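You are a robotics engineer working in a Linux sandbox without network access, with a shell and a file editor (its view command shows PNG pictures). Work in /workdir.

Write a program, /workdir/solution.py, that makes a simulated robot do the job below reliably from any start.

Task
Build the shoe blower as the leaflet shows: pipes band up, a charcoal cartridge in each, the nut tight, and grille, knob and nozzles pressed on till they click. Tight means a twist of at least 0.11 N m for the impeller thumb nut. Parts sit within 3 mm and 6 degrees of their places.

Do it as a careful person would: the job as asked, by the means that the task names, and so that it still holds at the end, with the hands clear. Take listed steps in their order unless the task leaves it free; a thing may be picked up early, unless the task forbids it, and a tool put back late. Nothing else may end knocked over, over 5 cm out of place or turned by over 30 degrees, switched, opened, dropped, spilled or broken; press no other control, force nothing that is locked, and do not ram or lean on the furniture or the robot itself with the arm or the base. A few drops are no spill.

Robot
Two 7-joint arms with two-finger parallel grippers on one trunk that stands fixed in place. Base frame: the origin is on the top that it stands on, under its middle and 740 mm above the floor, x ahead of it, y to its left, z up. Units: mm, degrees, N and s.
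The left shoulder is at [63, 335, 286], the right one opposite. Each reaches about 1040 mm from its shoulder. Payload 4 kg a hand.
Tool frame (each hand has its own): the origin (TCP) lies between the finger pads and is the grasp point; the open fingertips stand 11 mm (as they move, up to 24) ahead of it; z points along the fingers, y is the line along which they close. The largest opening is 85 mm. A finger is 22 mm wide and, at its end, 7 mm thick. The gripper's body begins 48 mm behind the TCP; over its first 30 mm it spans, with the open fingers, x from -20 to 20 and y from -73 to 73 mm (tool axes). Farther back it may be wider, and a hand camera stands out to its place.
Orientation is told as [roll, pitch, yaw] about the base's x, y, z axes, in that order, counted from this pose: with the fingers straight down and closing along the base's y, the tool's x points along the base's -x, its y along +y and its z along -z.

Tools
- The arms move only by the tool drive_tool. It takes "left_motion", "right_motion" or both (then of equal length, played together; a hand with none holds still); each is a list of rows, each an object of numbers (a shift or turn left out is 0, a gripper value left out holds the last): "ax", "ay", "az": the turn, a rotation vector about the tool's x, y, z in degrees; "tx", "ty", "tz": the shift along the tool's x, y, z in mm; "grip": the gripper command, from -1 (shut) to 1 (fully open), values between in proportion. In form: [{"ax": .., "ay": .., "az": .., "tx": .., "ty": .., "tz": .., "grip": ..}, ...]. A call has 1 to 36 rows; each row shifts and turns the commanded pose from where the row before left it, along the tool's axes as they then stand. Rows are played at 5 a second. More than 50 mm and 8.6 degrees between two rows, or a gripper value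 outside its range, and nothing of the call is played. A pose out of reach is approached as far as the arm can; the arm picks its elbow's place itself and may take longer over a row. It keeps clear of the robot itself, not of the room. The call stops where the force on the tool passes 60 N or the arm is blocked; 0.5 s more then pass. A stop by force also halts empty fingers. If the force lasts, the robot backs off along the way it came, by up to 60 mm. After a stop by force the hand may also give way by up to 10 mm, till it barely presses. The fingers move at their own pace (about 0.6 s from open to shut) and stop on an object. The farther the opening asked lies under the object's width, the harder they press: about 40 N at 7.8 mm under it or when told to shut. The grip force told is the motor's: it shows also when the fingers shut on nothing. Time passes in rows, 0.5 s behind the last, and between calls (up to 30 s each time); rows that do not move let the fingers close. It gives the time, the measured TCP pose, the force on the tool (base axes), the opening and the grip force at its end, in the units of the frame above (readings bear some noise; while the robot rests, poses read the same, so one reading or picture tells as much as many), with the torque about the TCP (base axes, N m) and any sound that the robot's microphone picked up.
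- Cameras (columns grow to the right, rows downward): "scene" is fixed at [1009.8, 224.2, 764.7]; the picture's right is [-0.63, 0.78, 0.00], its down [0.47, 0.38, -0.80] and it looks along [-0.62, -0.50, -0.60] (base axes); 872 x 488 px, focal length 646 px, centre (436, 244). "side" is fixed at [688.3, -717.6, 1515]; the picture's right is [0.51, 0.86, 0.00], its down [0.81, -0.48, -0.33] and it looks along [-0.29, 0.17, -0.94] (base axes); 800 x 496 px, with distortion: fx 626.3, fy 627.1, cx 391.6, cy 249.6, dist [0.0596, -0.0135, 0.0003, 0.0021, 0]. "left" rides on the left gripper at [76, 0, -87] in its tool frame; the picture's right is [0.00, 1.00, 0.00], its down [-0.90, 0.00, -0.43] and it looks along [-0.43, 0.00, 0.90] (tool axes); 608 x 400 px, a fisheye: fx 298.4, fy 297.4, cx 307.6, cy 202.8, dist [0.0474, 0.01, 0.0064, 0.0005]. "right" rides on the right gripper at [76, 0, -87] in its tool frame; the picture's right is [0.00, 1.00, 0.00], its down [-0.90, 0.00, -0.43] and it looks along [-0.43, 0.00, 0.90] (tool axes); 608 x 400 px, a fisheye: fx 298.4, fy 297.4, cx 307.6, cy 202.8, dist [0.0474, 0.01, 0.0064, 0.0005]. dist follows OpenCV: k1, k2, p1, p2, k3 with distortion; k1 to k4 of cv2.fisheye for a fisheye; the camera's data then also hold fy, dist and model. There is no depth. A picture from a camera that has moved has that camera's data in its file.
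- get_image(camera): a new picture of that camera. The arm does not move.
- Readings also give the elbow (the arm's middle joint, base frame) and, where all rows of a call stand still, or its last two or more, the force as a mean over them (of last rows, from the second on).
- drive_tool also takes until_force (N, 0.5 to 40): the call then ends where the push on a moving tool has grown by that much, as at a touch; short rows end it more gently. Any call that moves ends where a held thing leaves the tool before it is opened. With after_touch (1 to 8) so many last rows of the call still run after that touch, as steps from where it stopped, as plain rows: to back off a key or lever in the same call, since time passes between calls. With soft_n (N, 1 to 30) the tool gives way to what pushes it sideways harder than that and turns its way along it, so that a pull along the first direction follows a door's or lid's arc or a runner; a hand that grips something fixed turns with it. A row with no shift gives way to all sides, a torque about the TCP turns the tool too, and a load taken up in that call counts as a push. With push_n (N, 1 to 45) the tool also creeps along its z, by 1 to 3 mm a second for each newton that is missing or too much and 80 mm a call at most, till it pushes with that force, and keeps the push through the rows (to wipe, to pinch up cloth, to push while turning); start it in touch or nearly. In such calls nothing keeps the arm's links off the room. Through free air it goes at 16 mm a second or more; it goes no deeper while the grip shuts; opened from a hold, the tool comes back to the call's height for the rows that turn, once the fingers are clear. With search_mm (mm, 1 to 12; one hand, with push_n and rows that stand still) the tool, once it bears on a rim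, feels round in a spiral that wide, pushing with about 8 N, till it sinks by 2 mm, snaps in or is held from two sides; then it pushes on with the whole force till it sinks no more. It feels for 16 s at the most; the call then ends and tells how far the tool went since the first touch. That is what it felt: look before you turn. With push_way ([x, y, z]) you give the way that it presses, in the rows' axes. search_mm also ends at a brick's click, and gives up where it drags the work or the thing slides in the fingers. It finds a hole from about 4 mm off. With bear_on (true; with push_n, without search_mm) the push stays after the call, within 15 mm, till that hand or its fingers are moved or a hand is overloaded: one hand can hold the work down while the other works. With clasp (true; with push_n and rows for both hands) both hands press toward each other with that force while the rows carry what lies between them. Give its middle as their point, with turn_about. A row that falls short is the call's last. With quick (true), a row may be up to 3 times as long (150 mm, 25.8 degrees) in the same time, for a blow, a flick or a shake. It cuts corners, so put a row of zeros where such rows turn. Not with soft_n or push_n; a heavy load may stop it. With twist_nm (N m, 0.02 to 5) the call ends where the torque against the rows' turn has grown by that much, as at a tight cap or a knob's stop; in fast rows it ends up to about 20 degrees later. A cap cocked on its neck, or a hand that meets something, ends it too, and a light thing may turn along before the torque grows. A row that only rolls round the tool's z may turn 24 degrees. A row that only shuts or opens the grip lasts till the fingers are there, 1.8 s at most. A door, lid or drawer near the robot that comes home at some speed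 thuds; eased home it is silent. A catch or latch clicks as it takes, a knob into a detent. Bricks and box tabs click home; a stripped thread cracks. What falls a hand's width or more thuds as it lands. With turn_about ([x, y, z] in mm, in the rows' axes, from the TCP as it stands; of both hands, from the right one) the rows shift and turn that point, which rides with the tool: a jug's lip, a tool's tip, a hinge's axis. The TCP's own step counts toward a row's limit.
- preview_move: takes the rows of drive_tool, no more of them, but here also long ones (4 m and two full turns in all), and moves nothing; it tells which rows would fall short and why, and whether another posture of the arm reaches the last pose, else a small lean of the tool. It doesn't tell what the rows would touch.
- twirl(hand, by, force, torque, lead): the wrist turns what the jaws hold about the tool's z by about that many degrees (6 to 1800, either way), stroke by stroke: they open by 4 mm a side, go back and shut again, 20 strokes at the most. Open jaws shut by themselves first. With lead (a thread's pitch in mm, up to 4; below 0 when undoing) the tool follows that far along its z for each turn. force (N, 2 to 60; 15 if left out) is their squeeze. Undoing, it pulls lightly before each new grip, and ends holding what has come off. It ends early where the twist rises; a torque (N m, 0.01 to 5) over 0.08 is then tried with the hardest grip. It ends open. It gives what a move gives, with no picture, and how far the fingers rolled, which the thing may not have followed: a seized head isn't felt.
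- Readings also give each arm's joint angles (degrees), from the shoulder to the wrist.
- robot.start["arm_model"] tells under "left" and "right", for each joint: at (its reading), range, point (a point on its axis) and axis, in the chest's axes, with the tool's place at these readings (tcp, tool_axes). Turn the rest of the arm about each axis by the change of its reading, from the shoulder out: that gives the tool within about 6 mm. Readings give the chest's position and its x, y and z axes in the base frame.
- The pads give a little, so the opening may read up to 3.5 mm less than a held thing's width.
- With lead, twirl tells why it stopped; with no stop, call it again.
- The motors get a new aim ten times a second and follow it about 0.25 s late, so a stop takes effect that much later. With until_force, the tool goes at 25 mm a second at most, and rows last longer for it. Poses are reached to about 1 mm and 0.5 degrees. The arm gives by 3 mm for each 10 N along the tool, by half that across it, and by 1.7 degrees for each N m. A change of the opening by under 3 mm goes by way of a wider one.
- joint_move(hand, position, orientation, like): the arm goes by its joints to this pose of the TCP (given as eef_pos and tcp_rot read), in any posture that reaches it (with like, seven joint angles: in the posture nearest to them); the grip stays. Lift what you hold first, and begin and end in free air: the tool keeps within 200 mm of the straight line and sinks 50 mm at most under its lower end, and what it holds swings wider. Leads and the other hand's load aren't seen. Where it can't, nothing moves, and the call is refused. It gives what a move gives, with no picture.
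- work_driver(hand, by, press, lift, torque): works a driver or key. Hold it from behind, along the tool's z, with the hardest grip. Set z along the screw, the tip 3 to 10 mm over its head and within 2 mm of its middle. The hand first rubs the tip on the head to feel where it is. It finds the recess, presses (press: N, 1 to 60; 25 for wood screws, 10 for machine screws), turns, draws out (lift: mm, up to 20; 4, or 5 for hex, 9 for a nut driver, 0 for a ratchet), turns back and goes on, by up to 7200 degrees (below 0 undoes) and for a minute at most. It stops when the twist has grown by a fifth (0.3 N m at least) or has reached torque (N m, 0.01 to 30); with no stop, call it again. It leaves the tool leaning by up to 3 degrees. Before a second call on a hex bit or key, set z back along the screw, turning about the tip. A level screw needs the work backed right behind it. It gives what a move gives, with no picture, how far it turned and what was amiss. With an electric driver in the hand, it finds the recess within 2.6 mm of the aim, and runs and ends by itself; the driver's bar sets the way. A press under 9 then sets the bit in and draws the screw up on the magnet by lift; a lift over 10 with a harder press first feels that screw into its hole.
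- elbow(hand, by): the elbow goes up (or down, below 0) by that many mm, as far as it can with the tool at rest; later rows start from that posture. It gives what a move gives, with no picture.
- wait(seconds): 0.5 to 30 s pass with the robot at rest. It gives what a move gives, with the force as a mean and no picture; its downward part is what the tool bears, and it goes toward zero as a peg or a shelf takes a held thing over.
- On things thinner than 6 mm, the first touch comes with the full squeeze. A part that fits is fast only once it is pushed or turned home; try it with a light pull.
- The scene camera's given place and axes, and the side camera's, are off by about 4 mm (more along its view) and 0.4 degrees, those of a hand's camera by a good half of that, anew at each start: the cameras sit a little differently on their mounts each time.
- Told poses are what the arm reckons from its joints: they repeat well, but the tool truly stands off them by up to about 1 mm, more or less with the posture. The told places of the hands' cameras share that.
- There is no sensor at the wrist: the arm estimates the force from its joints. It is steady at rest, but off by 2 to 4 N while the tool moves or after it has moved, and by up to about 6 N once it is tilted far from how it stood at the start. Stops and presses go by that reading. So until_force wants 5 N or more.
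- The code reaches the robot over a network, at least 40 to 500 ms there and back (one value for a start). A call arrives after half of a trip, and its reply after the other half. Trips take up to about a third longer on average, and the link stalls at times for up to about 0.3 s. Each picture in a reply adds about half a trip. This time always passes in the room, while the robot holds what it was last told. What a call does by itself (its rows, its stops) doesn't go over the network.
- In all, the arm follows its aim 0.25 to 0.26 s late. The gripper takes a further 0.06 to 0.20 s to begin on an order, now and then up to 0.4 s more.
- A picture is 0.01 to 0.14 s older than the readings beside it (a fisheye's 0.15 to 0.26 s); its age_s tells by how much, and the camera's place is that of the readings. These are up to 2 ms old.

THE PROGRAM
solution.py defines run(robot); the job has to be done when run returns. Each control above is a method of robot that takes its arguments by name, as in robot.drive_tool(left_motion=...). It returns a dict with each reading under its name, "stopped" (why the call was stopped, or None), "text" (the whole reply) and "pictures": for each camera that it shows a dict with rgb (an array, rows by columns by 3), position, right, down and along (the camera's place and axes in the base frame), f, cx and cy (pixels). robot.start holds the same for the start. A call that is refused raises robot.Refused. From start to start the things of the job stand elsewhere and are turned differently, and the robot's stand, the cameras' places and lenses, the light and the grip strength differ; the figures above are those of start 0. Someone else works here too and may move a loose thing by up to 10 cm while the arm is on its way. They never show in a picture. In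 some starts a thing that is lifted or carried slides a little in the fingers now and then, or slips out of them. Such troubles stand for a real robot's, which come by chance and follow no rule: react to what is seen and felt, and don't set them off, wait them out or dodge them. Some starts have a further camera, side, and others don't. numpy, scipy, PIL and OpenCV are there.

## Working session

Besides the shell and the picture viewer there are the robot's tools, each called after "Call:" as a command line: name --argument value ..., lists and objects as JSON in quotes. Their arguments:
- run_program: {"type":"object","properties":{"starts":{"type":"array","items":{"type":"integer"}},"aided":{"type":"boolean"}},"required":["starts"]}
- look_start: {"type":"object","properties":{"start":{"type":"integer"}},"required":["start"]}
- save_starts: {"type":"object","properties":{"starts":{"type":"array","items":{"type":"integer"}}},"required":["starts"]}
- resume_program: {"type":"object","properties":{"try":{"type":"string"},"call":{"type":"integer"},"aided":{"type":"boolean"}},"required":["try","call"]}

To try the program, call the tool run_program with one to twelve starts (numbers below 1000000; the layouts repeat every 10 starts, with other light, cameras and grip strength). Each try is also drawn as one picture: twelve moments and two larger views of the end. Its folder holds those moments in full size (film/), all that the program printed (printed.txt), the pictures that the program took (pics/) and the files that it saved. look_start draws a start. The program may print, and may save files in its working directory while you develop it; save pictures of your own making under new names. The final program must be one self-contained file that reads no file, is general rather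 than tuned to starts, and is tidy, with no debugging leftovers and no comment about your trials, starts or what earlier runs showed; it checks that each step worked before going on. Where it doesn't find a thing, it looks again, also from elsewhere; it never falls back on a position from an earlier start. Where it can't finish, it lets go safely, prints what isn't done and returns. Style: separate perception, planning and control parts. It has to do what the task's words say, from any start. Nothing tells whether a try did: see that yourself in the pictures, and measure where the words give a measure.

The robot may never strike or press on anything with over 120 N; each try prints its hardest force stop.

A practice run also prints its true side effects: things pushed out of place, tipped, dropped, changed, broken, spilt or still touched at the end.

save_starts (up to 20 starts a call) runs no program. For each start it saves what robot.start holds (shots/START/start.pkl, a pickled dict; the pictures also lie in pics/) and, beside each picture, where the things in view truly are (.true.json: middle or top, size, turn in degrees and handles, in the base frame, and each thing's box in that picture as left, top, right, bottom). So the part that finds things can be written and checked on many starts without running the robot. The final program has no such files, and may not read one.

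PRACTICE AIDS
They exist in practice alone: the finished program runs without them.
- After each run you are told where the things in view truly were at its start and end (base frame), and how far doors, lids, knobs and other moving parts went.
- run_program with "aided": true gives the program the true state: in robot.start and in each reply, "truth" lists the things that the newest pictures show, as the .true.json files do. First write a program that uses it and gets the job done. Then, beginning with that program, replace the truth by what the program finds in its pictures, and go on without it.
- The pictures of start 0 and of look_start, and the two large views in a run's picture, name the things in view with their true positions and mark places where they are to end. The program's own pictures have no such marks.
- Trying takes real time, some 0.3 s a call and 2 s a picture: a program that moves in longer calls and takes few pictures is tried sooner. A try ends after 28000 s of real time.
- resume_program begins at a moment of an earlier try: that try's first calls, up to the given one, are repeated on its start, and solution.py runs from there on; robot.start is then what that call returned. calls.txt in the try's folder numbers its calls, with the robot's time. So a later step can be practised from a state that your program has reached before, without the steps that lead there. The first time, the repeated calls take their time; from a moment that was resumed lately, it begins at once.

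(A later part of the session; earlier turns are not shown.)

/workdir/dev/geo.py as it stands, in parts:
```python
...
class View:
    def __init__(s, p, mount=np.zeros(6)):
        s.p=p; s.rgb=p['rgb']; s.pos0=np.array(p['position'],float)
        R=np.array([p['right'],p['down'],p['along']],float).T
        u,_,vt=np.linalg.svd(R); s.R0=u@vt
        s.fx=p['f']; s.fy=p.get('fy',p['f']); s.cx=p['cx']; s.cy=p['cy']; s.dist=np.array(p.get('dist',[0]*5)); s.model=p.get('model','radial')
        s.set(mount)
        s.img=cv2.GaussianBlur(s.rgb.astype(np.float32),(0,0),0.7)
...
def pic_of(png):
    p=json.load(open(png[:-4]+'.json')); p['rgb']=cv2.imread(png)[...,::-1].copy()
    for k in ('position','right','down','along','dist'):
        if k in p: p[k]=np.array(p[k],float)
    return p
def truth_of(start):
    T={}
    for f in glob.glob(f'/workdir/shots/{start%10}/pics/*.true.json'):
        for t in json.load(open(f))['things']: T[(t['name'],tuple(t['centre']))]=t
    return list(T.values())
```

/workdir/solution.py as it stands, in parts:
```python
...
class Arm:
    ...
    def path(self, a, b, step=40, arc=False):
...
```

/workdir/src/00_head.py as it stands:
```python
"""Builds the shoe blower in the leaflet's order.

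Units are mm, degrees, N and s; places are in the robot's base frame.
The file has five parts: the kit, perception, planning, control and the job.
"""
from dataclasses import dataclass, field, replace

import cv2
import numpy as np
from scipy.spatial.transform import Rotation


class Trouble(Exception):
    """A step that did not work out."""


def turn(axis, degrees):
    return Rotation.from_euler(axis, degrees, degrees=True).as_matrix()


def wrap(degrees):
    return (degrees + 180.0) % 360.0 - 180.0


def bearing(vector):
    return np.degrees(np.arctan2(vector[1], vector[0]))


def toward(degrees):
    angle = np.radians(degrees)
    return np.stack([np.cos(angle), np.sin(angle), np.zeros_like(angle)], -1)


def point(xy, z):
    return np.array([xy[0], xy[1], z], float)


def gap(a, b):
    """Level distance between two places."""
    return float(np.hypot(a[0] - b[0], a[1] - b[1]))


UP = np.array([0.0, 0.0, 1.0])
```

```bash
cd /workdir
cat > src/10_kit.py <<'EOF'


# ------------------------------------------------------------------ The kit

@dataclass(frozen=True)
class Kind:
    """A kind of part. All of them are round and stand on their foot."""
    name: str
    radius: float
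    height: float
    colour: str
    face: tuple          # radii at which its top shows its colour
    rims: tuple = ()     # inner edges of its top: radius, brighter outside (1) or inside (-1)
    foot: float = 0.0    # height of its foot where it is laid out
    dome: bool = False

    @property
    def shoulder(self):
        """Height at which its upright wall ends."""
        return self.height - self.radius if self.dome else self.height


IMPELLER = Kind("impeller", 22.9, 18, "red", (5, 14, 21), ((19.3, 0), (7.1, 0), (3.35, 1)))
NUT = Kind("nut", 10.9, 12, "pale", (6, 8), ((3.1, 1),))
COWL = Kind("cowl", 28.9, 46, "dark", (22, 26.5), ((25.0, 1),))
PAD = Kind("filter pad", 24.4, 14, "yellow", (6, 14, 21))
GRILLE = Kind("grille", 28.8, 14, "teal", (5, 13, 20, 26.5),
              ((25.3, 1), (21.5, -1), (18.2, 1), (14.6, -1), (11.2, 1)))
KNOB = Kind("knob", 15.0, 18, "dark", (4, 9, 12.5))
PIPE = Kind("pipe", 16.0, 130, "grey", (14.2,), ((12.6, 1),), foot=10)
CARTRIDGE = Kind("cartridge", 11.8, 40, "dark", (4, 9))
NOZZLE = Kind("nozzle", 20.5, 44.5, "teal", (6, 12, 17), dome=True)
KINDS = (IMPELLER, NUT, COWL, PAD, GRILLE, KNOB, PIPE, CARTRIDGE, NOZZLE)
PIPE_BAND = 111.0        # height of the band's middle over the pipe's foot

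# The base in its own frame: x along the row of sockets, y toward them.
DECK_Z, DECK_HALF = 58.0, np.array([155.0, 83.0])
FAN, TIMER = np.array([-45.0, -38.0]), np.array([85.0, -38.0])
SOCKETS = [np.array([x, 47.8]) for x in (-117.0, -39.0, 39.0, 117.0)]
RING_RADIUS, RING_Z, SHAFT_Z = 33.3, 64.3, 90.0
SOCKET_BORE, SOCKET_RADIUS, SOCKET_Z = 16.2, 21.0, 78.1


@dataclass(eq=False)
class Part:
    kind: Kind
    at: np.ndarray       # middle of its foot
    score: float = 1.0

    @property
    def column(self):
        """The upright cylinder that it fills: x, y, radius, bottom, top."""
        return (*self.at[:2], self.kind.radius, self.at[2], self.at[2] + self.kind.height)


@dataclass(frozen=True)
class Base:
    at: np.ndarray
    yaw: float

    def place(self, xy, z=0.0):
        return self.at + turn("z", self.yaw) @ point(xy, z)
EOF
cat > src/20_perception.py <<'EOF'


# --------------------------------------------------------------- Perception

def ramp(x, low, high):
    return np.clip((x - low) / (high - low), 0.0, 1.0)


def circle(count):
    return toward(np.arange(count) * 360.0 / count)


def tip_ahead(opening):
    """How far the fingertips stand ahead of the TCP."""
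    return 24.0 - 13.0 * (opening / 85.0) ** 2


class View:
    """One picture of a hand's fisheye camera, with the camera's geometry."""

    def __init__(self, picture, mount, wood):
        self.rgb, self.wood = picture["rgb"], wood
        self.focal = np.array([picture["f"], picture["fy"]])
        self.centre = np.array([picture["cx"], picture["cy"]])
        self.dist = np.array(picture["dist"])
        self.told_at = np.array(picture["position"], float)
        axes = np.column_stack([picture[name] for name in ("right", "down", "along")])
        self.told_axes = Rotation.from_matrix(axes).as_matrix()
        self.remount(mount)
        self.free = np.zeros(self.rgb.shape[:2], np.uint8)
        self.free[4:-4, 4:-4] = 1

    def remount(self, mount):
        """Corrects the told place of the camera by a shift and a turn in its own axes."""
        self.at = self.told_at + self.told_axes @ mount[:3]
        self.axes = self.told_axes @ Rotation.from_rotvec(mount[3:], degrees=True).as_matrix()

    def _stretch(self, angle):
        return 1.0 + sum(k * angle ** (2 * n + 2) for n, k in enumerate(self.dist))

    def project(self, points):
        seen = (points - self.at) @ self.axes
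        side = np.hypot(seen[..., 0], seen[..., 1]) + 1e-9
        angle = np.arctan2(side, seen[..., 2])
        return seen[..., :2] * (angle * self._stretch(angle) / side)[..., None] * self.focal + self.centre

    def lift(self, pixels, z):
        """Where the rays of these pixels come down to the height z."""
        flat = (pixels - self.centre) / self.focal
        side = angle = np.linalg.norm(flat, axis=-1) + 1e-9
        for _ in range(6):
            angle = side / self._stretch(angle)
        rays = np.column_stack([flat * (np.sin(angle) / side)[:, None], np.cos(angle)]) @ self.axes.T
        return self.at + rays * ((z - self.at[2]) / np.minimum(rays[:, 2], -1e-3))[:, None]

    def hide(self, points, margin=3):
        """Takes the outline round these points out of use."""
        hull = cv2.convexHull(np.clip(self.project(points), -2000, 2000).astype(np.int32))
        cv2.fillConvexPoly(self.free, hull, 0)
        cv2.polylines(self.free, [hull], True, 0, 2 * margin)

    def hide_hand(self, at, axes, opening):
        half, tip = opening / 2, tip_ahead(opening)
        finger = [(11, half, tip), (11, half + 7, tip), (14, half + 21, tip - 28), (14, half, tip - 55)]
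        links = [(20, half, tip - 38), (20, half + 42, tip - 38), (20, 75, -65), (20, half, -65)]
        palm = [(20, 0, -47), (20, 75, -47), (40, 75, -75), (40, 0, -75)]
        for shape in (finger, links, palm):
            for side in (-1, 1):
                corners = np.array([(face * x, side * y, z) for x, y, z in shape for face in (-1, 1)])
                self.hide(at + corners @ axes.T)

    def read(self, image, points):
        """The image's values at these points, nan where it does not show them."""
        u, v = np.moveaxis(np.rint(self.project(points)).astype(int), -1, 0)
        u, v = np.clip(u, 0, image.shape[1] - 1), np.clip(v, 0, image.shape[0] - 1)
        return np.where(self.free[v, u] > 0, image[v, u], np.nan)

    @cached_property
    def tones(self):
        """Logarithms of red over green, of blue over green and of green."""
        logs = np.log(cv2.GaussianBlur(self.rgb.astype(np.float32), (0, 0), 0.7) + 3)
        return np.dstack([logs[..., 0] - logs[..., 1], logs[..., 2] - logs[..., 1], logs[..., 1]])

    @cached_property
    def colours(self):
        """How far each pixel has each colour, judged against the table's wood."""
        red, blue, light = np.moveaxis(self.tones - self.wood, -1, 0)
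        maps = {"red": ramp(red, 0.1, 0.22),
                "yellow": ramp(-blue, 0.2, 0.32) * ramp(light, 0.1, 0.3),
                "teal": ramp(-red, 0.33, 0.45) * ramp(-blue, -0.5, -0.4)}
        plain = 1 - np.max(list(maps.values()), axis=0)
        maps["grey"] = plain * np.maximum(ramp(2.06 * blue - 1.76 * red, 0.5, 0.8), ramp(-light, 0.8, 1.1))
        maps["dark"] = maps["grey"] * (1 - ramp(light, 0.15, 0.35))
        maps["pale"] = maps["grey"] * ramp(light, 0.0, 0.2)
        maps["wood"] = plain - maps["grey"]
        return maps

    @cached_property
    def slopes(self):
        smooth = cv2.GaussianBlur(self.rgb.astype(np.float32), (0, 0), 0.7)
        return [cv2.Scharr(smooth, cv2.CV_32F, dx, 1 - dx, scale=1 / 32) for dx in (1, 0)]

    def edge_strength(self, pixels, normals, signs):
        """Strength of the edges across the normals, for pixels given as edges by samples by 2."""
        grid = pixels.astype(np.float32)
        du, dv = (cv2.remap(slope, grid, None, cv2.INTER_CUBIC) for slope in self.slopes)
        across = du * normals[:, None, :1] + dv * normals[:, None, 1:]
        signs = signs[:, None]
        return np.where(signs == 0, np.sqrt((across ** 2).mean(-1)), signs * across.mean(-1))


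def wood_tone(views):
    """The table's colour, from the brown pixels around the robot's foot."""
    grid = np.stack(np.meshgrid(np.arange(0, 450, 6.0), np.arange(-600, 600, 6.0), 0.0), -1).reshape(-1, 3)
    tones = np.vstack([np.column_stack([view.read(view.tones[..., k], grid) for k in range(3)])
                       for view in views])
    brown = tones[tones[:, 0] - tones[:, 1] > 0.3]
    if len(brown) < 200:
        raise Trouble("the table is not in view")
    return np.median(brown, axis=0)


def share(values, unseen=0.0):
    """Mean over the last axis, with a given value for what is not seen."""
    return np.where(np.isnan(values), unseen, values).mean(-1)


def blocked(eye, points, columns):
    """Which of the points are hidden from the eye by upright cylinders."""
    hidden = np.zeros(len(points), bool)
    rays = eye - points
    for x, y, radius, bottom, top in columns:
        first, last = (np.clip((z - points[:, 2]) / rays[:, 2], 0, 1) for z in (bottom, top))
        offset = (x, y) - points[:, :2]
        nearest = (offset * rays[:, :2]).sum(1) / ((rays[:, :2] ** 2).sum(1) + 1e-9)
        miss = offset - np.clip(nearest, first, last)[:, None] * rays[:, :2]
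        hidden |= (last > first + 1e-3) & (np.linalg.norm(miss, axis=1) < radius + 1.5)
    return hidden


# An outline is an array of edge samples in a thing's own frame. Each row holds
# the point, the tangent, the outward normal and the sign of the step in brightness.

def edge_rows(points, tangents, normals, sign):
    return np.column_stack([points, np.broadcast_to(tangents, points.shape),
                            np.broadcast_to(normals, points.shape), np.full(len(points), sign)])


def ring_edge(xy, radius, z, sign):
    normals = circle(int(np.clip(3 * radius, 16, 60)))
    return edge_rows(point(xy, z) + radius * normals, np.cross(UP, normals), normals, sign)


def facing(edge, eye):
    """Which samples have their outer side toward the eye."""
    return ((eye - edge[:, :3]) * edge[:, 6:9]).sum(1) > 0


def part_outline(kind, eye):
    """The edges that a part shows to an eye."""
    if kind.dome:
        centre = kind.shoulder * UP
        distance = np.linalg.norm(eye - centre)
        axis, sine = (eye - centre) / distance, kind.radius / distance
        side = np.cross(axis, (0.6, 0.8, 0.0))
        side /= np.linalg.norm(side)
        around = circle(60)[:, :2] @ np.array([side, np.cross(axis, side)])
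        normals = around * np.sqrt(1 - sine ** 2) + axis * sine
        dome = edge_rows(centre + kind.radius * normals, np.cross(axis, around), normals, 0)
        foot = ring_edge((0, 0), kind.radius, 0.5, 0)
        return np.vstack([dome[normals[:, 2] > -0.2], foot[facing(foot, eye)][::2]])
    rim = ring_edge((0, 0), kind.radius, kind.height, 0)
    near = ring_edge((0, 0), kind.radius - 0.4, kind.height, 0)
    inner = [ring_edge((0, 0), radius, kind.height, sign) for radius, sign in kind.rims]
    return np.vstack([rim[~facing(rim, eye)], near[facing(near, eye)][::2]] + inner)


def base_outline(columns, eye):
    """The edges that the base shows to an eye; columns are the parts mounted on it."""
    ring = ring_edge(FAN, RING_RADIUS, RING_Z, 1)
    ring_foot = ring_edge(FAN, RING_RADIUS, DECK_Z + 0.3, 1)
    edges = [ring[~facing(ring, eye)], ring_foot[facing(ring_foot, eye)],
             ring_edge(FAN, 24.75, DECK_Z + 0.3, 1)]
    for axis in (0, 1):
        for side in (-1, 1):
            normal, tangent = side * np.eye(3)[axis], np.eye(3)[1 - axis]
            along = np.arange(8 - DECK_HALF[1 - axis], DECK_HALF[1 - axis] - 8, 4.0)
            points = normal * (DECK_HALF[axis] - 1.0) + along[:, None] * tangent + (DECK_Z - 2.5) * UP
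            edge = edge_rows(points, tangent, normal, -1)
            edges.append(edge[~facing(edge, eye - 10 * normal)])
    edges = np.vstack(edges)
    edges = [edges[~blocked(eye, edges[:, :3], [(*xy, SOCKET_RADIUS, DECK_Z, SOCKET_Z) for xy in SOCKETS])]]
    for xy in SOCKETS:
        hole = ring_edge(xy, 12.3, DECK_Z, 1)
        mouth = hole[:, :3] + (eye - hole[:, :3]) * (SOCKET_Z - DECK_Z) / (eye[2] - DECK_Z)
        edges += [hole[np.linalg.norm(mouth[:, :2] - xy, axis=1) < SOCKET_BORE - 1.5],
                  ring_edge(xy, SOCKET_BORE, SOCKET_Z, 1)]
    edges = np.vstack(edges)
    return edges[~blocked(eye, edges[:, :3], columns)]


@dataclass
class Fit:
    at: np.ndarray
    angles: np.ndarray   # turns about the base frame's x, y and z
    mount: np.ndarray
    support: float       # share of the outline in view that lies on an edge
    seen: float          # share of the outline that is in view


def trace(view, outline, at, axes, reach):
    """Looks for an outline's edges within reach pixels of where they are due."""
    points, tangents, normals = at + outline[:, :3] @ axes.T, outline[:, 3:6] @ axes.T, outline[:, 6:9] @ axes.T
    shown = ~np.isnan(view.read(view.free, points))
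    outline, points, tangents, normals = outline[shown], points[shown], tangents[shown], normals[shown]
    if len(points) == 0:
        return np.zeros((0, 3)), np.zeros((0, 2)), np.zeros((0, 2)), 0
    pixels = view.project(points)
    across = (view.project(points + 0.2 * tangents) - pixels)[:, ::-1] * (1, -1)
    across /= np.linalg.norm(across, axis=1, keepdims=True) + 1e-12
    across *= np.sign((across * (view.project(points + 0.2 * normals) - pixels)).sum(1))[:, None]
    steps = np.arange(-reach - 0.5, reach + 0.51, 0.5)
    strength = view.edge_strength(pixels[:, None] + steps[:, None] * across[:, None], across, outline[:, 9])
    before, here, after = strength[:, :-2], strength[:, 1:-1], strength[:, 2:]
    peaks = np.where((here >= before) & (here > after), here, 0)
    row, best = np.arange(len(points)), (peaks * (1 - 0.5 * (steps[1:-1] / reach) ** 2)).argmax(1)
    a, b, c = before[row, best], here[row, best], after[row, best]
    shift = steps[1:-1][best] + 0.25 * (a - c) / np.minimum(a - 2 * b + c, -1e-6)
    found = peaks[row, best] > 3.0
    return outline[found, :3], (pixels + shift[:, None] * across)[found], across[found], len(points)


def fit(views, outline_of, at, angles, spread, reaches, mount=None):
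    """Fits a thing's pose to its edges in the views, and the camera's mount too if one is given.

    spread tells how far each of x, y, z and the three angles may be off; 0 fixes it.
    """
    start = np.r_[at, angles, np.zeros(6)].astype(float)
    spread = np.r_[spread, np.zeros(6) if mount is None else (3, 3, 3, 0.3, 0.3, 0.3)]
    state, loose = np.r_[start[:6], np.zeros(6) if mount is None else mount], np.flatnonzero(spread)

    def misfit(values):
        axes, errors = turn("xyz", values[3:6]), []
        for view, (points, pixels, across, _) in zip(views, traces):
            if mount is not None:
                view.remount(values[6:])
            errors.append(((view.project(values[:3] + points @ axes.T) - pixels) * across).sum(1))
        return np.concatenate(errors)

    for reach in reaches:
        axes = turn("xyz", state[3:6])
        outlines = [outline_of((view.at - state[:3]) @ axes) for view in views]
        traces = [trace(view, outline, state[:3], axes, reach) for view, outline in zip(views, outlines)]
        for _ in range(3):
            errors = misfit(state)
            slopes = np.column_stack([(misfit(state + 1e-3 * np.eye(12)[k]) - errors) / 1e-3 for k in loose])
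            weights = 1 / (1 + (errors / (0.25 * reach)) ** 2) ** 2
            prior = 1 / spread[loose] ** 2
            state[loose] -= np.linalg.solve(slopes.T @ (slopes * weights[:, None]) + np.diag(prior),
                                            slopes.T @ (weights * errors) + prior * (state - start)[loose])
        errors = misfit(state)
    shown = sum(count for *_, count in traces)
    return Fit(state[:3], state[3:6], state[6:], (np.abs(errors) < 0.7).sum() / max(shown, 1),
               shown / max(sum(map(len, outlines)), 1))


def colour_match(view, kind, feet):
    """How well the colours on and around each of these places suit a part that stands there."""
    around, own = circle(16), view.colours[kind.colour]
    tops = feet[:, None] + (kind.shoulder + 6 * kind.dome) * UP
    face = share(view.read(own, tops + np.vstack([radius * around for radius in kind.face])))
    margin = 2.0 + 0.008 * np.linalg.norm(view.at - tops[:, 0], axis=1)[:, None, None]
    nearer = (view.at - feet) @ around.T > kind.radius + margin[..., 0]
    outside = np.where(nearer[..., None], feet[:, None], tops) + (kind.radius + margin) * around
    if kind is PIPE:
        way = (view.at - feet) * (1, 1, 0)
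        distance = np.linalg.norm(way, axis=1, keepdims=True)
        wall = feet + kind.radius * way / distance
        band = share(view.read(view.colours["teal"], wall[:, None] + np.outer(PIPE_BAND + np.arange(-2, 3), UP)))
        body = share(view.read(own, wall[:, None] + np.outer((30, 50, 70, 90, 100, 122), UP)), 0.7)
        overhead = share(view.read(view.colours["wood"], outside))
        steep = distance[:, 0] - kind.radius < 0.25 * (view.at[2] - tops[:, 0, 2])
        return face * np.where(steep, np.maximum(ramp(overhead, 0.2, 0.6), band), ramp(band, 0, 0.5) * body)
    apart = 1 - share(view.read(own, outside), 0.3)
    return face * apart * ramp(share(view.read(view.colours["wood"], outside), 0.3), 0.15, 0.55)


def measure_part(view, kind, at, reaches=(3.0, 1.5, 1.5)):
    """Fits an upright part that stands about at this foot."""
    return fit([view], partial(part_outline, kind), at, np.zeros(3), (10, 10, 0.7, 0, 0, 0), reaches)


def centre_on_edges(view, kind, at, reach):
    """The place within reach at which a part's outline lies on the strongest edges."""
    outline = part_outline(kind, view.at - at)
    points = at + outline[:, :3]
    across = view.project(points + outline[:, 6:9]) - view.project(points)
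    across /= np.linalg.norm(across, axis=1, keepdims=True) + 1e-12
    steps = np.linspace(-reach, reach, 13)
    shifts = np.stack(np.meshgrid(steps, steps, 0.0), -1).reshape(-1, 3)
    strength = view.edge_strength(view.project(points[:, None] + shifts), across, outline[:, 9])
    return at + shifts[np.sqrt(np.clip(strength, 0, 40)).sum(0).argmax()]


def find_kind(view, kind, foot):
    """The parts of one kind that a view shows upright, their feet at this height."""
    rows, columns = np.nonzero(view.free[::2, ::2])
    feet = view.lift(2.0 * np.column_stack([columns, rows]), foot + kind.shoulder) - kind.shoulder * UP
    drop = view.at[2] - foot - kind.height
    feet = feet[np.linalg.norm((feet - view.at)[:, :2], axis=1) < 1.4 * drop]
    probes = feet[:, None] + kind.shoulder * UP + kind.face[-1] * circle(6)
    feet = feet[share(view.read(view.colours[kind.colour], probes)) > 0.55]
    scores = colour_match(view, kind, feet)
    parts = []
    for _ in range(12):
        if len(feet) == 0 or scores.max() < 0.45:
            break
        at, score = feet[scores.argmax()], scores.max()
        scores = scores * (np.linalg.norm(feet - at, axis=1) > kind.radius)
        found = measure_part(view, kind, centre_on_edges(view, kind, at, 4.5))
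        if found.support > 0.5 and found.seen > 0.7:
            parts.append(Part(kind, point(found.at, foot), score * found.support))
    return parts


def find_parts(view):
    """The upright parts that a view shows on the table; each spot goes to the kind that suits it best."""
    def sight(part):
        line = part.at + part.kind.shoulder * UP - view.at
        return line / np.linalg.norm(line), part.kind.radius / np.linalg.norm(line)

    kept = []
    for part in sorted((p for kind in KINDS for p in find_kind(view, kind, kind.foot)), key=lambda p: -p.score):
        way, size = sight(part)
        if all(np.linalg.norm(way - other_way) > 0.8 * max(size, other_size)
               for other_way, other_size in map(sight, kept)):
            kept.append(part)
    return kept


def search_base(view, near=None):
    """The likeliest place of the base in a view: a pale oblong with a dark fan on it."""
    cell, half = 3.0, 260
    origin = view.at[:2] if near is None else near.at[:2]
    steps = cell * np.arange(-half, half + 1)
    grid = np.stack(np.meshgrid(origin[0] + steps, origin[1] + steps, 0.0), -1)[:, :, 0]
    pale = view.read(view.colours["pale"], grid + DECK_Z * UP)
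    fan = view.read(view.colours["dark"], grid + DECK_Z * UP)
    clear = np.fmax(1 - pale, 1 - view.read(view.colours["pale"], grid))
    maps = [np.nan_to_num(2 * layer - 1).astype(np.float32) for layer in (pale, clear, fan)]
    corners = np.array([(1, 1), (-1, 1), (-1, -1), (1, -1), (1, 1)])

    def border(grow):
        ends = corners * (DECK_HALF + grow)
        return np.vstack([np.linspace(a, b, int(gap(a, b) / 16), endpoint=False) for a, b in zip(ends, ends[1:])])

    probes = [np.vstack([border(-6), FAN + 43 * circle(16)[:, :2]]), border(5),
              FAN + np.vstack([18 * circle(8), 31 * circle(8)])[:, :2]]
    span = (half - 62 if near is None else 45)
    window = slice(half - span, half + span + 1)
    best, best_score = None, -np.inf
    for yaw in np.arange(0, 360, 3.0) if near is None else near.yaw + np.arange(-45, 46, 3.0):
        score = np.zeros((2 * span + 1,) * 2, np.float32)
        for layer, spots, weight in zip(maps, probes, (1.0, 1.0, 0.5)):
            for dx, dy in np.rint(spots @ turn("z", yaw)[:2, :2].T / cell).astype(int):
                score += layer[window.start + dy:window.stop + dy,
                               window.start + dx:window.stop + dx] * (weight / len(spots))
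        if score.max() > best_score:
            row, column = np.unravel_index(score.argmax(), score.shape)
            best, best_score = Base(grid[window, window][row, column], yaw), score.max()
    return best


def measure_base(views, base, columns, reaches=(6.0, 3.0, 1.5, 1.5), mount=None):
    return fit(views, partial(base_outline, columns), point(base.at, 0), (0, 0, base.yaw),
               (50, 50, 1.0, 0, 0, 20), reaches, mount)
EOF
sed -i 's/^from dataclasses import dataclass, field, replace/from dataclasses import dataclass, field, replace\nfrom functools import cached_property, partial/' src/00_head.py
cat > dev/build.sh <<'EOF'
#!/bin/bash
# builds solution.py from src, plus optional extra (experiment) files
cd /workdir; cat src/*.py > /tmp/sol_lib.py; cat src/*.py "$@" > solution.py; python3 -m py_compile solution.py
EOF
chmod +x dev/build.sh; dev/build.sh
cat > dev/ev.py <<'EOF'
import sys; sys.path[:0]=['/workdir/dev','/tmp']
from geo import pic_of, truth_of, glob, pickle, json
from sol_lib import *
import time
np.set_printoptions(precision=2,suppress=True,linewidth=200)
CAM=np.array([[0,-.9026,-.4305],[1,0,0],[0,-.4305,.9026]])  # camera axes (columns) in the tool frame
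def view_of(png,mount=np.zeros(6),wood=None,opening=85):
    v=View(pic_of(png),mount,wood); axes=v.told_axes@CAM.T; at=v.told_at-axes@[76,0,-87]
    v.hide_hand(at,axes,opening); v.tool=(at,axes); return v
NAMES={'fan impeller':IMPELLER,'impeller thumb nut':NUT,'fan cowl':COWL,'filter pad':PAD,'intake grille':GRILLE,'timer knob':KNOB,'air pipe':PIPE,'charcoal cartridge':CARTRIDGE,'air nozzle':NOZZLE}
def draw(v,outline,at,axes=np.eye(3),im=None,scale=1,col=(255,0,255)):
    im=cv2.resize(v.rgb,None,fx=scale,fy=scale,interpolation=cv2.INTER_CUBIC) if im is None else im
    for p in v.project(at+outline[:,:3]@axes.T): cv2.circle(im,tuple(int(round((k+.5)*scale-.5)) for k in p),0 if scale<3 else 1,col,-1)
    return im
EOF
cat > /tmp/t.py <<'EOF'
import sys; sys.path.insert(0,'/workdir/dev')
from ev import *
for st in [0,11,2,13,4,15,6,17,8,19]:
    F=sorted(glob.glob(f'/workdir/runs/005_start{st}/pics/*right.png'))[1:]
    V=[view_of(f) for f in F]; w=wood_tone(V[1:4]); T=truth_of(st); t0=time.time()
    hits={}; false=[]; noz=[]
    for i,v in enumerate(V):
        v.wood=w
        for p in find_parts(v):
            m=[t for t in T if NAMES.get(t['name']) is p.kind and gap(t['centre'],p.at)<12]
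            if m: hits.setdefault((p.kind.name,tuple(m[0]['centre'][:2])),[]).append((i,round(p.score,2)))
            elif p.kind is NOZZLE: noz.append(p.at[:2])
            else: false.append((i,p.kind.name,p.at[:2].round().tolist(),round(float(p.score),2)))
    cl=[]
    for n in noz:
        for c in cl:
            if gap(c[0],n)<12: c.append(n); break
        else: cl.append([n])
    print(st,w,'t/view',round((time.time()-t0)/len(V),2),'|',' '.join(f"{NAMES[t['name']].name[:4]}:{sum(1 for i,_ in hits.get((NAMES[t['name']].name,tuple(t['centre'][:2])),[]) if i in (1,2,3))}/{len(hits.get((NAMES[t['name']].name,tuple(t['centre'][:2])),[]))}" for t in T if t['name'] in NAMES),'noz',[len(c) for c in cl])
    print('   false',false)
EOF
python3 /tmp/t.py
```

```text
0 [ 0.27 -0.36  4.56] t/view 0.56 | impe:2/10 cowl:0/4 filt:2/8 pipe:1/3 cart:2/7 pipe:1/3 cart:2/5 pipe:1/3 cart:2/3 pipe:1/3 cart:2/3 nut:2/8 gril:1/7 knob:1/7 nozz:1/5 noz [6, 3, 3]
   false [(0, 'knob', [106.0, -364.0], 0.29), (2, 'cartridge', [320.0, -367.0], 0.48), (2, 'cartridge', [449.0, 20.0], 0.47), (2, 'cartridge', [395.0, -56.0], 0.46), (2, 'cartridge', [409.0, 14.0], 0.43), (2, 'knob', [320.0, -305.0], 0.28), (3, 'cartridge', [380.0, -115.0], 0.36), (3, 'knob', [172.0, -28.0], 0.33), (3, 'knob', [202.0, -84.0], 0.33), (4, 'knob', [373.0, -131.0], 0.46), (5, 'cartridge', [315.0, -373.0], 0.31), (6, 'cartridge', [376.0, -166.0], 0.4), (6, 'cartridge', [375.0, -73.0], 0.39), (7, 'impeller', [373.0, -541.0], 0.53)]
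11 [ 0.23 -0.3   4.54] t/view 0.69 | impe:2/4 cowl:0/0 filt:2/4 pipe:0/2 cart:2/3 pipe:0/1 cart:2/4 pipe:1/2 cart:2/3 pipe:0/1 cart:2/3 nut:2/4 gril:1/4 knob:1/4 nozz:1/2 noz [5, 3, 3]
   false [(2, 'cartridge', [436.0, 1.0], 0.46), (2, 'cartridge', [423.0, -108.0], 0.45), (4, 'knob', [402.0, -94.0], 0.46), (4, 'cartridge', [444.0, 18.0], 0.36), (6, 'cartridge', [409.0, -121.0], 0.4), (6, 'cartridge', [452.0, -98.0], 0.37), (6, 'cartridge', [457.0, -82.0], 0.36), (6, 'cartridge', [484.0, -145.0], 0.34), (6, 'nut', [91.0, -468.0], 0.31), (7, 'cartridge', [-243.0, -74.0], 0.37)]
2 [ 0.23 -0.27  4.53] t/view 0.6 | impe:3/8 cowl:0/2 filt:2/6 pipe:1/2 cart:2/7 pipe:1/3 cart:2/7 pipe:0/2 cart:2/4 pipe:1/3 cart:2/4 nut:2/8 gril:1/6 knob:2/5 nozz:1/4 noz [5, 4, 5]
   false [(2, 'cartridge', [496.0, -14.0], 0.57), (2, 'cartridge', [429.0, -27.0], 0.53), (2, 'cartridge', [348.0, -114.0], 0.52), (2, 'cartridge', [398.0, -152.0], 0.5), (2, 'nut', [11.0, -480.0], 0.47), (2, 'nut', [241.0, -181.0], 0.31), (3, 'knob', [99.0, -178.0], 0.42), (3, 'cartridge', [-92.0, 266.0], 0.4), (4, 'cartridge', [356.0, -94.0], 0.63), (4, 'knob', [370.0, -142.0], 0.6), (4, 'cartridge', [405.0, -132.0], 0.53), (4, 'cartridge', [440.0, -8.0], 0.48), (4, 'cartridge', [422.0, -248.0], 0.43), (4, 'cartridge', [419.0, -264.0], 0.39), (5, 'cartridge', [415.0, -350.0], 0.36), (6, 'cartridge', [412.0, -48.0], 0.42), (6, 'cartridge', [332.0, -128.0], 0.41), (7, 'cartridge', [-247.0, -73.0], 0.36), (7, 'cartridge', [-245.0, -18.0], 0.34), (13, 'cartridge', [349.0, -409.0], 0.32), (14, 'knob', [320.0, -94.0], 0.7), (16, 'cartridge', [397.0, 4.0], 0.42), (16, 'cartridge', [365.0, -119.0], 0.36)]
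13 [ 0.3  -0.34  4.54] t/view 0.6 | impe:3/11 cowl:0/4 filt:2/8 pipe:1/2 cart:2/6 pipe:0/1 cart:2/6 pipe:1/2 cart:1/3 pipe:1/2 cart:2/4 nut:2/10 gril:1/7 knob:1/5 nozz:2/7 noz [4, 3, 3]
   false [(1, 'nut', [1.0, -410.0], 0.28), (2, 'cartridge', [364.0, -124.0], 0.53), (2, 'cartridge', [371.0, -75.0], 0.48), (3, 'knob', [54.0, -95.0], 0.39), (3, 'knob', [178.0, -110.0], 0.39), (3, 'knob', [105.0, 67.0], 0.36), (4, 'cartridge', [379.0, -57.0], 0.61), (4, 'cartridge', [418.0, 80.0], 0.51), (4, 'knob', [333.0, -112.0], 0.45), (6, 'cartridge', [489.0, -119.0], 0.49), (6, 'cartridge', [357.0, -85.0], 0.49), (6, 'knob', [354.0, -80.0], 0.37), (6, 'nut', [43.0, -551.0], 0.24), (7, 'knob', [-277.0, -14.0], 0.29), (15, 'cartridge', [381.0, -227.0], 0.28)]
4 [ 0.35 -0.37  4.69] t/view 0.72 | impe:2/5 cowl:0/0 filt:2/3 pipe:0/1 cart:2/5 pipe:0/1 cart:2/4 pipe:1/2 cart:2/3 pipe:1/2 cart:2/3 nut:2/5 gril:1/4 knob:1/4 nozz:2/5 noz [2, 3, 3]
   false [(1, 'nut', [37.0, -622.0], 0.34), (1, 'nut', [29.0, -567.0], 0.33), (2, 'cartridge', [409.0, -82.0], 0.46), (2, 'cartridge', [323.0, -374.0], 0.45), (2, 'cartridge', [370.0, 21.0], 0.41), (4, 'cartridge', [380.0, 39.0], 0.56), (5, 'cartridge', [322.0, -341.0], 0.37), (5, 'cartridge', [295.0, -492.0], 0.36), (6, 'cartridge', [390.0, -96.0], 0.54), (6, 'cartridge', [437.0, -231.0], 0.51), (7, 'nut', [-187.0, 204.0], 0.27)]
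15 [ 0.28 -0.32  4.65] t/view 0.67 | impe:2/5 cowl:0/0 filt:2/4 pipe:1/2 cart:2/4 pipe:0/1 cart:2/3 pipe:1/2 cart:2/5 pipe:1/2 cart:2/2 nut:2/5 gril:1/4 knob:1/4 nozz:2/6 noz [4, 3, 3]
   false [(2, 'cartridge', [290.0, -36.0], 0.45), (2, 'cartridge', [324.0, -284.0], 0.4), (2, 'cartridge', [428.0, -129.0], 0.38), (2, 'cartridge', [327.0, -295.0], 0.37), (4, 'knob', [409.0, -114.0], 0.54), (4, 'cartridge', [329.0, -331.0], 0.41), (4, 'cartridge', [394.0, -73.0], 0.4), (4, 'cartridge', [322.0, -302.0], 0.36), (4, 'knob', [332.0, -335.0], 0.28), (5, 'cartridge', [332.0, -330.0], 0.39), (5, 'knob', [317.0, -333.0], 0.33), (6, 'cartridge', [407.0, -145.0], 0.37), (6, 'cartridge', [363.0, -100.0], 0.29)]
6 [ 0.3  -0.33  4.66] t/view 0.68 | impe:2/5 cowl:0/0 filt:2/4 pipe:1/2 cart:2/5 pipe:1/2 cart:2/3 pipe:1/2 cart:2/2 pipe:1/2 cart:2/3 nut:2/5 gril:1/4 knob:2/5 nozz:2/5 noz [3, 3, 3, 1]
   false [(0, 'knob', [126.0, -428.0], 0.38), (0, 'cartridge', [316.0, -556.0], 0.25), (2, 'cartridge', [396.0, -52.0], 0.48), (2, 'cartridge', [412.0, 18.0], 0.45), (2, 'cartridge', [360.0, -139.0], 0.41), (4, 'knob', [430.0, 8.0], 0.54), (4, 'cartridge', [420.0, 39.0], 0.39), (4, 'cartridge', [405.0, -30.0], 0.39), (6, 'cartridge', [379.0, -64.0], 0.49), (6, 'knob', [341.0, -135.0], 0.38), (6, 'knob', [389.0, -9.0], 0.36)]
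17 [ 0.26 -0.27  4.59] t/view 0.72 | impe:1/8 cowl:1/4 filt:3/11 pipe:1/2 cart:2/3 pipe:1/2 cart:2/3 pipe:1/2 cart:1/2 pipe:0/1 cart:1/2 nut:2/9 gril:3/10 knob:2/8 nozz:1/2 noz [1, 2, 1, 2]
   false [(2, 'cartridge', [296.0, 113.0], 0.38), (2, 'cartridge', [346.0, 24.0], 0.36), (3, 'cartridge', [439.0, -417.0], 0.58), (3, 'knob', [440.0, -424.0], 0.52), (3, 'cartridge', [155.0, 103.0], 0.42), (4, 'cartridge', [355.0, 43.0], 0.39), (4, 'cartridge', [300.0, 130.0], 0.33), (5, 'cartridge', [348.0, -897.0], 0.3), (7, 'cartridge', [145.0, 92.0], 0.4), (7, 'cartridge', [105.0, -497.0], 0.32), (7, 'nut', [510.0, -358.0], 0.3), (9, 'cartridge', [465.0, -441.0], 0.81)]
8 [ 0.24 -0.27  4.58] t/view 0.66 | impe:2/9 cowl:0/4 filt:2/9 pipe:1/2 cart:3/8 pipe:1/2 cart:2/5 pipe:1/2 cart:2/4 pipe:1/2 cart:1/2 nut:2/8 gril:1/7 knob:1/6 nozz:2/6 noz [5, 4, 4]
   false [(2, 'cartridge', [378.0, -65.0], 0.49), (2, 'cartridge', [448.0, -10.0], 0.41), (2, 'cartridge', [340.0, -392.0], 0.39), (4, 'cartridge', [439.0, 87.0], 0.52), (4, 'cartridge', [388.0, -46.0], 0.45), (4, 'cartridge', [438.0, -121.0], 0.43), (6, 'cartridge', [406.0, -156.0], 0.4), (6, 'cartridge', [361.0, -65.0], 0.35)]
19 [ 0.31 -0.36  4.81] t/view 0.68 | impe:3/9 cowl:0/1 filt:2/6 pipe:1/2 cart:2/7 pipe:1/2 cart:2/6 pipe:0/1 cart:2/5 pipe:0/1 cart:1/3 nut:2/8 gril:1/7 knob:1/7 nozz:2/6 noz [4, 4, 2, 1]
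   false [(1, 'nut', [37.0, -616.0], 0.36), (2, 'knob', [342.0, 43.0], 0.54), (2, 'cartridge', [346.0, -135.0], 0.53), (2, 'cartridge', [365.0, -1.0], 0.49), (2, 'cartridge', [451.0, -75.0], 0.44), (2, 'knob', [115.0, -197.0], 0.39), (2, 'knob', [340.0, -537.0], 0.3), (4, 'cartridge', [351.0, -110.0], 0.5), (5, 'cartridge', [344.0, -503.0], 0.37), (6, 'knob', [110.0, -204.0], 0.4), (13, 'cartridge', [362.0, -469.0], 0.31)]
```

```bash
cd /workdir; cp /tmp/t.py dev/t_detect.py; ls src dev; cat > /tmp/u.py <<'EOF'
import sys; sys.path.insert(0,'/workdir/dev')
from ev import *
rows=[]
for st,idx in ((11,(1,3)),(4,(2,7))):
    F=sorted(glob.glob(f'/workdir/runs/005_start{st}/pics/*right.png'))[1:]
    V=[view_of(f) for f in F]; w=wood_tone(V[1:4]); T=truth_of(st)
    for i in idx:
        v=V[i]; v.wood=w; c=v.colours
        im=sum(c[k][...,None]*np.array(col) for k,col in dict(red=(255,0,0),yellow=(255,255,0),teal=(0,255,200),wood=(90,50,20)).items())+c['dark'][...,None]*np.array((60,60,255))*(1-c['pale'][...,None])+c['pale'][...,None]*255
        im=im*(0.5+0.5*v.free[...,None])
        rows.append(np.hstack([v.rgb,np.clip(im,0,255).astype(np.uint8)])[:330])
        for t in T:
            k=NAMES.get(t['name'])
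            if k in (COWL,PIPE):
                at=point(t['centre'],k.foot); uv=v.project(at+k.height*UP)
                if 20<uv[0]<590 and 10<uv[1]<260:
                    g=np.stack(np.meshgrid(np.arange(-6,7.),np.arange(-6,7.),0.),-1).reshape(-1,3); s=colour_match(v,k,at+g); a=at+g[s.argmax()]
                    f=measure_part(v,k,centre_on_edges(v,k,a,4.5)); print(st,i,k.name,uv.round(),round(s.max(),2),g[s.argmax()],f.at-at,round(f.support,2),round(f.seen,2))
cv2.imwrite('/tmp/m.png',np.vstack(rows)[...,::-1])
EOF
python3 /tmp/u.py
```

```text
dev:
arm0.py
ba_base.py
build.sh
ev.py
geo.py
mont.py
t_detect.py
xlib.py

src:
00_head.py
10_kit.py
20_perception.py
11 1 cowl [247. 163.] 1.0 [3. 1. 0.] [3.77 3.64 0.02] 0.4 1.0
4 2 cowl [456. 236.] 0.88 [5. 4. 0.] [1.69 1.39 0.  ] 0.38 0.92
4 7 pipe [194. 169.] 1.0 [1. 0. 0.] [ 1.32  0.77 -0.  ] 0.95 1.0
4 7 pipe [157. 117.] 1.0 [ 2. -1.  0.] [ 1.39  0.57 -0.04] 0.99 1.0
4 7 pipe [122.  64.] 1.0 [ 4. -3.  0.] [ 1.71  0.37 -0.01] 0.99 1.0
4 7 pipe [92. 14.] 0.76 [ 0. -2.  0.] [1.15 0.27 0.  ] 1.0 0.71
```

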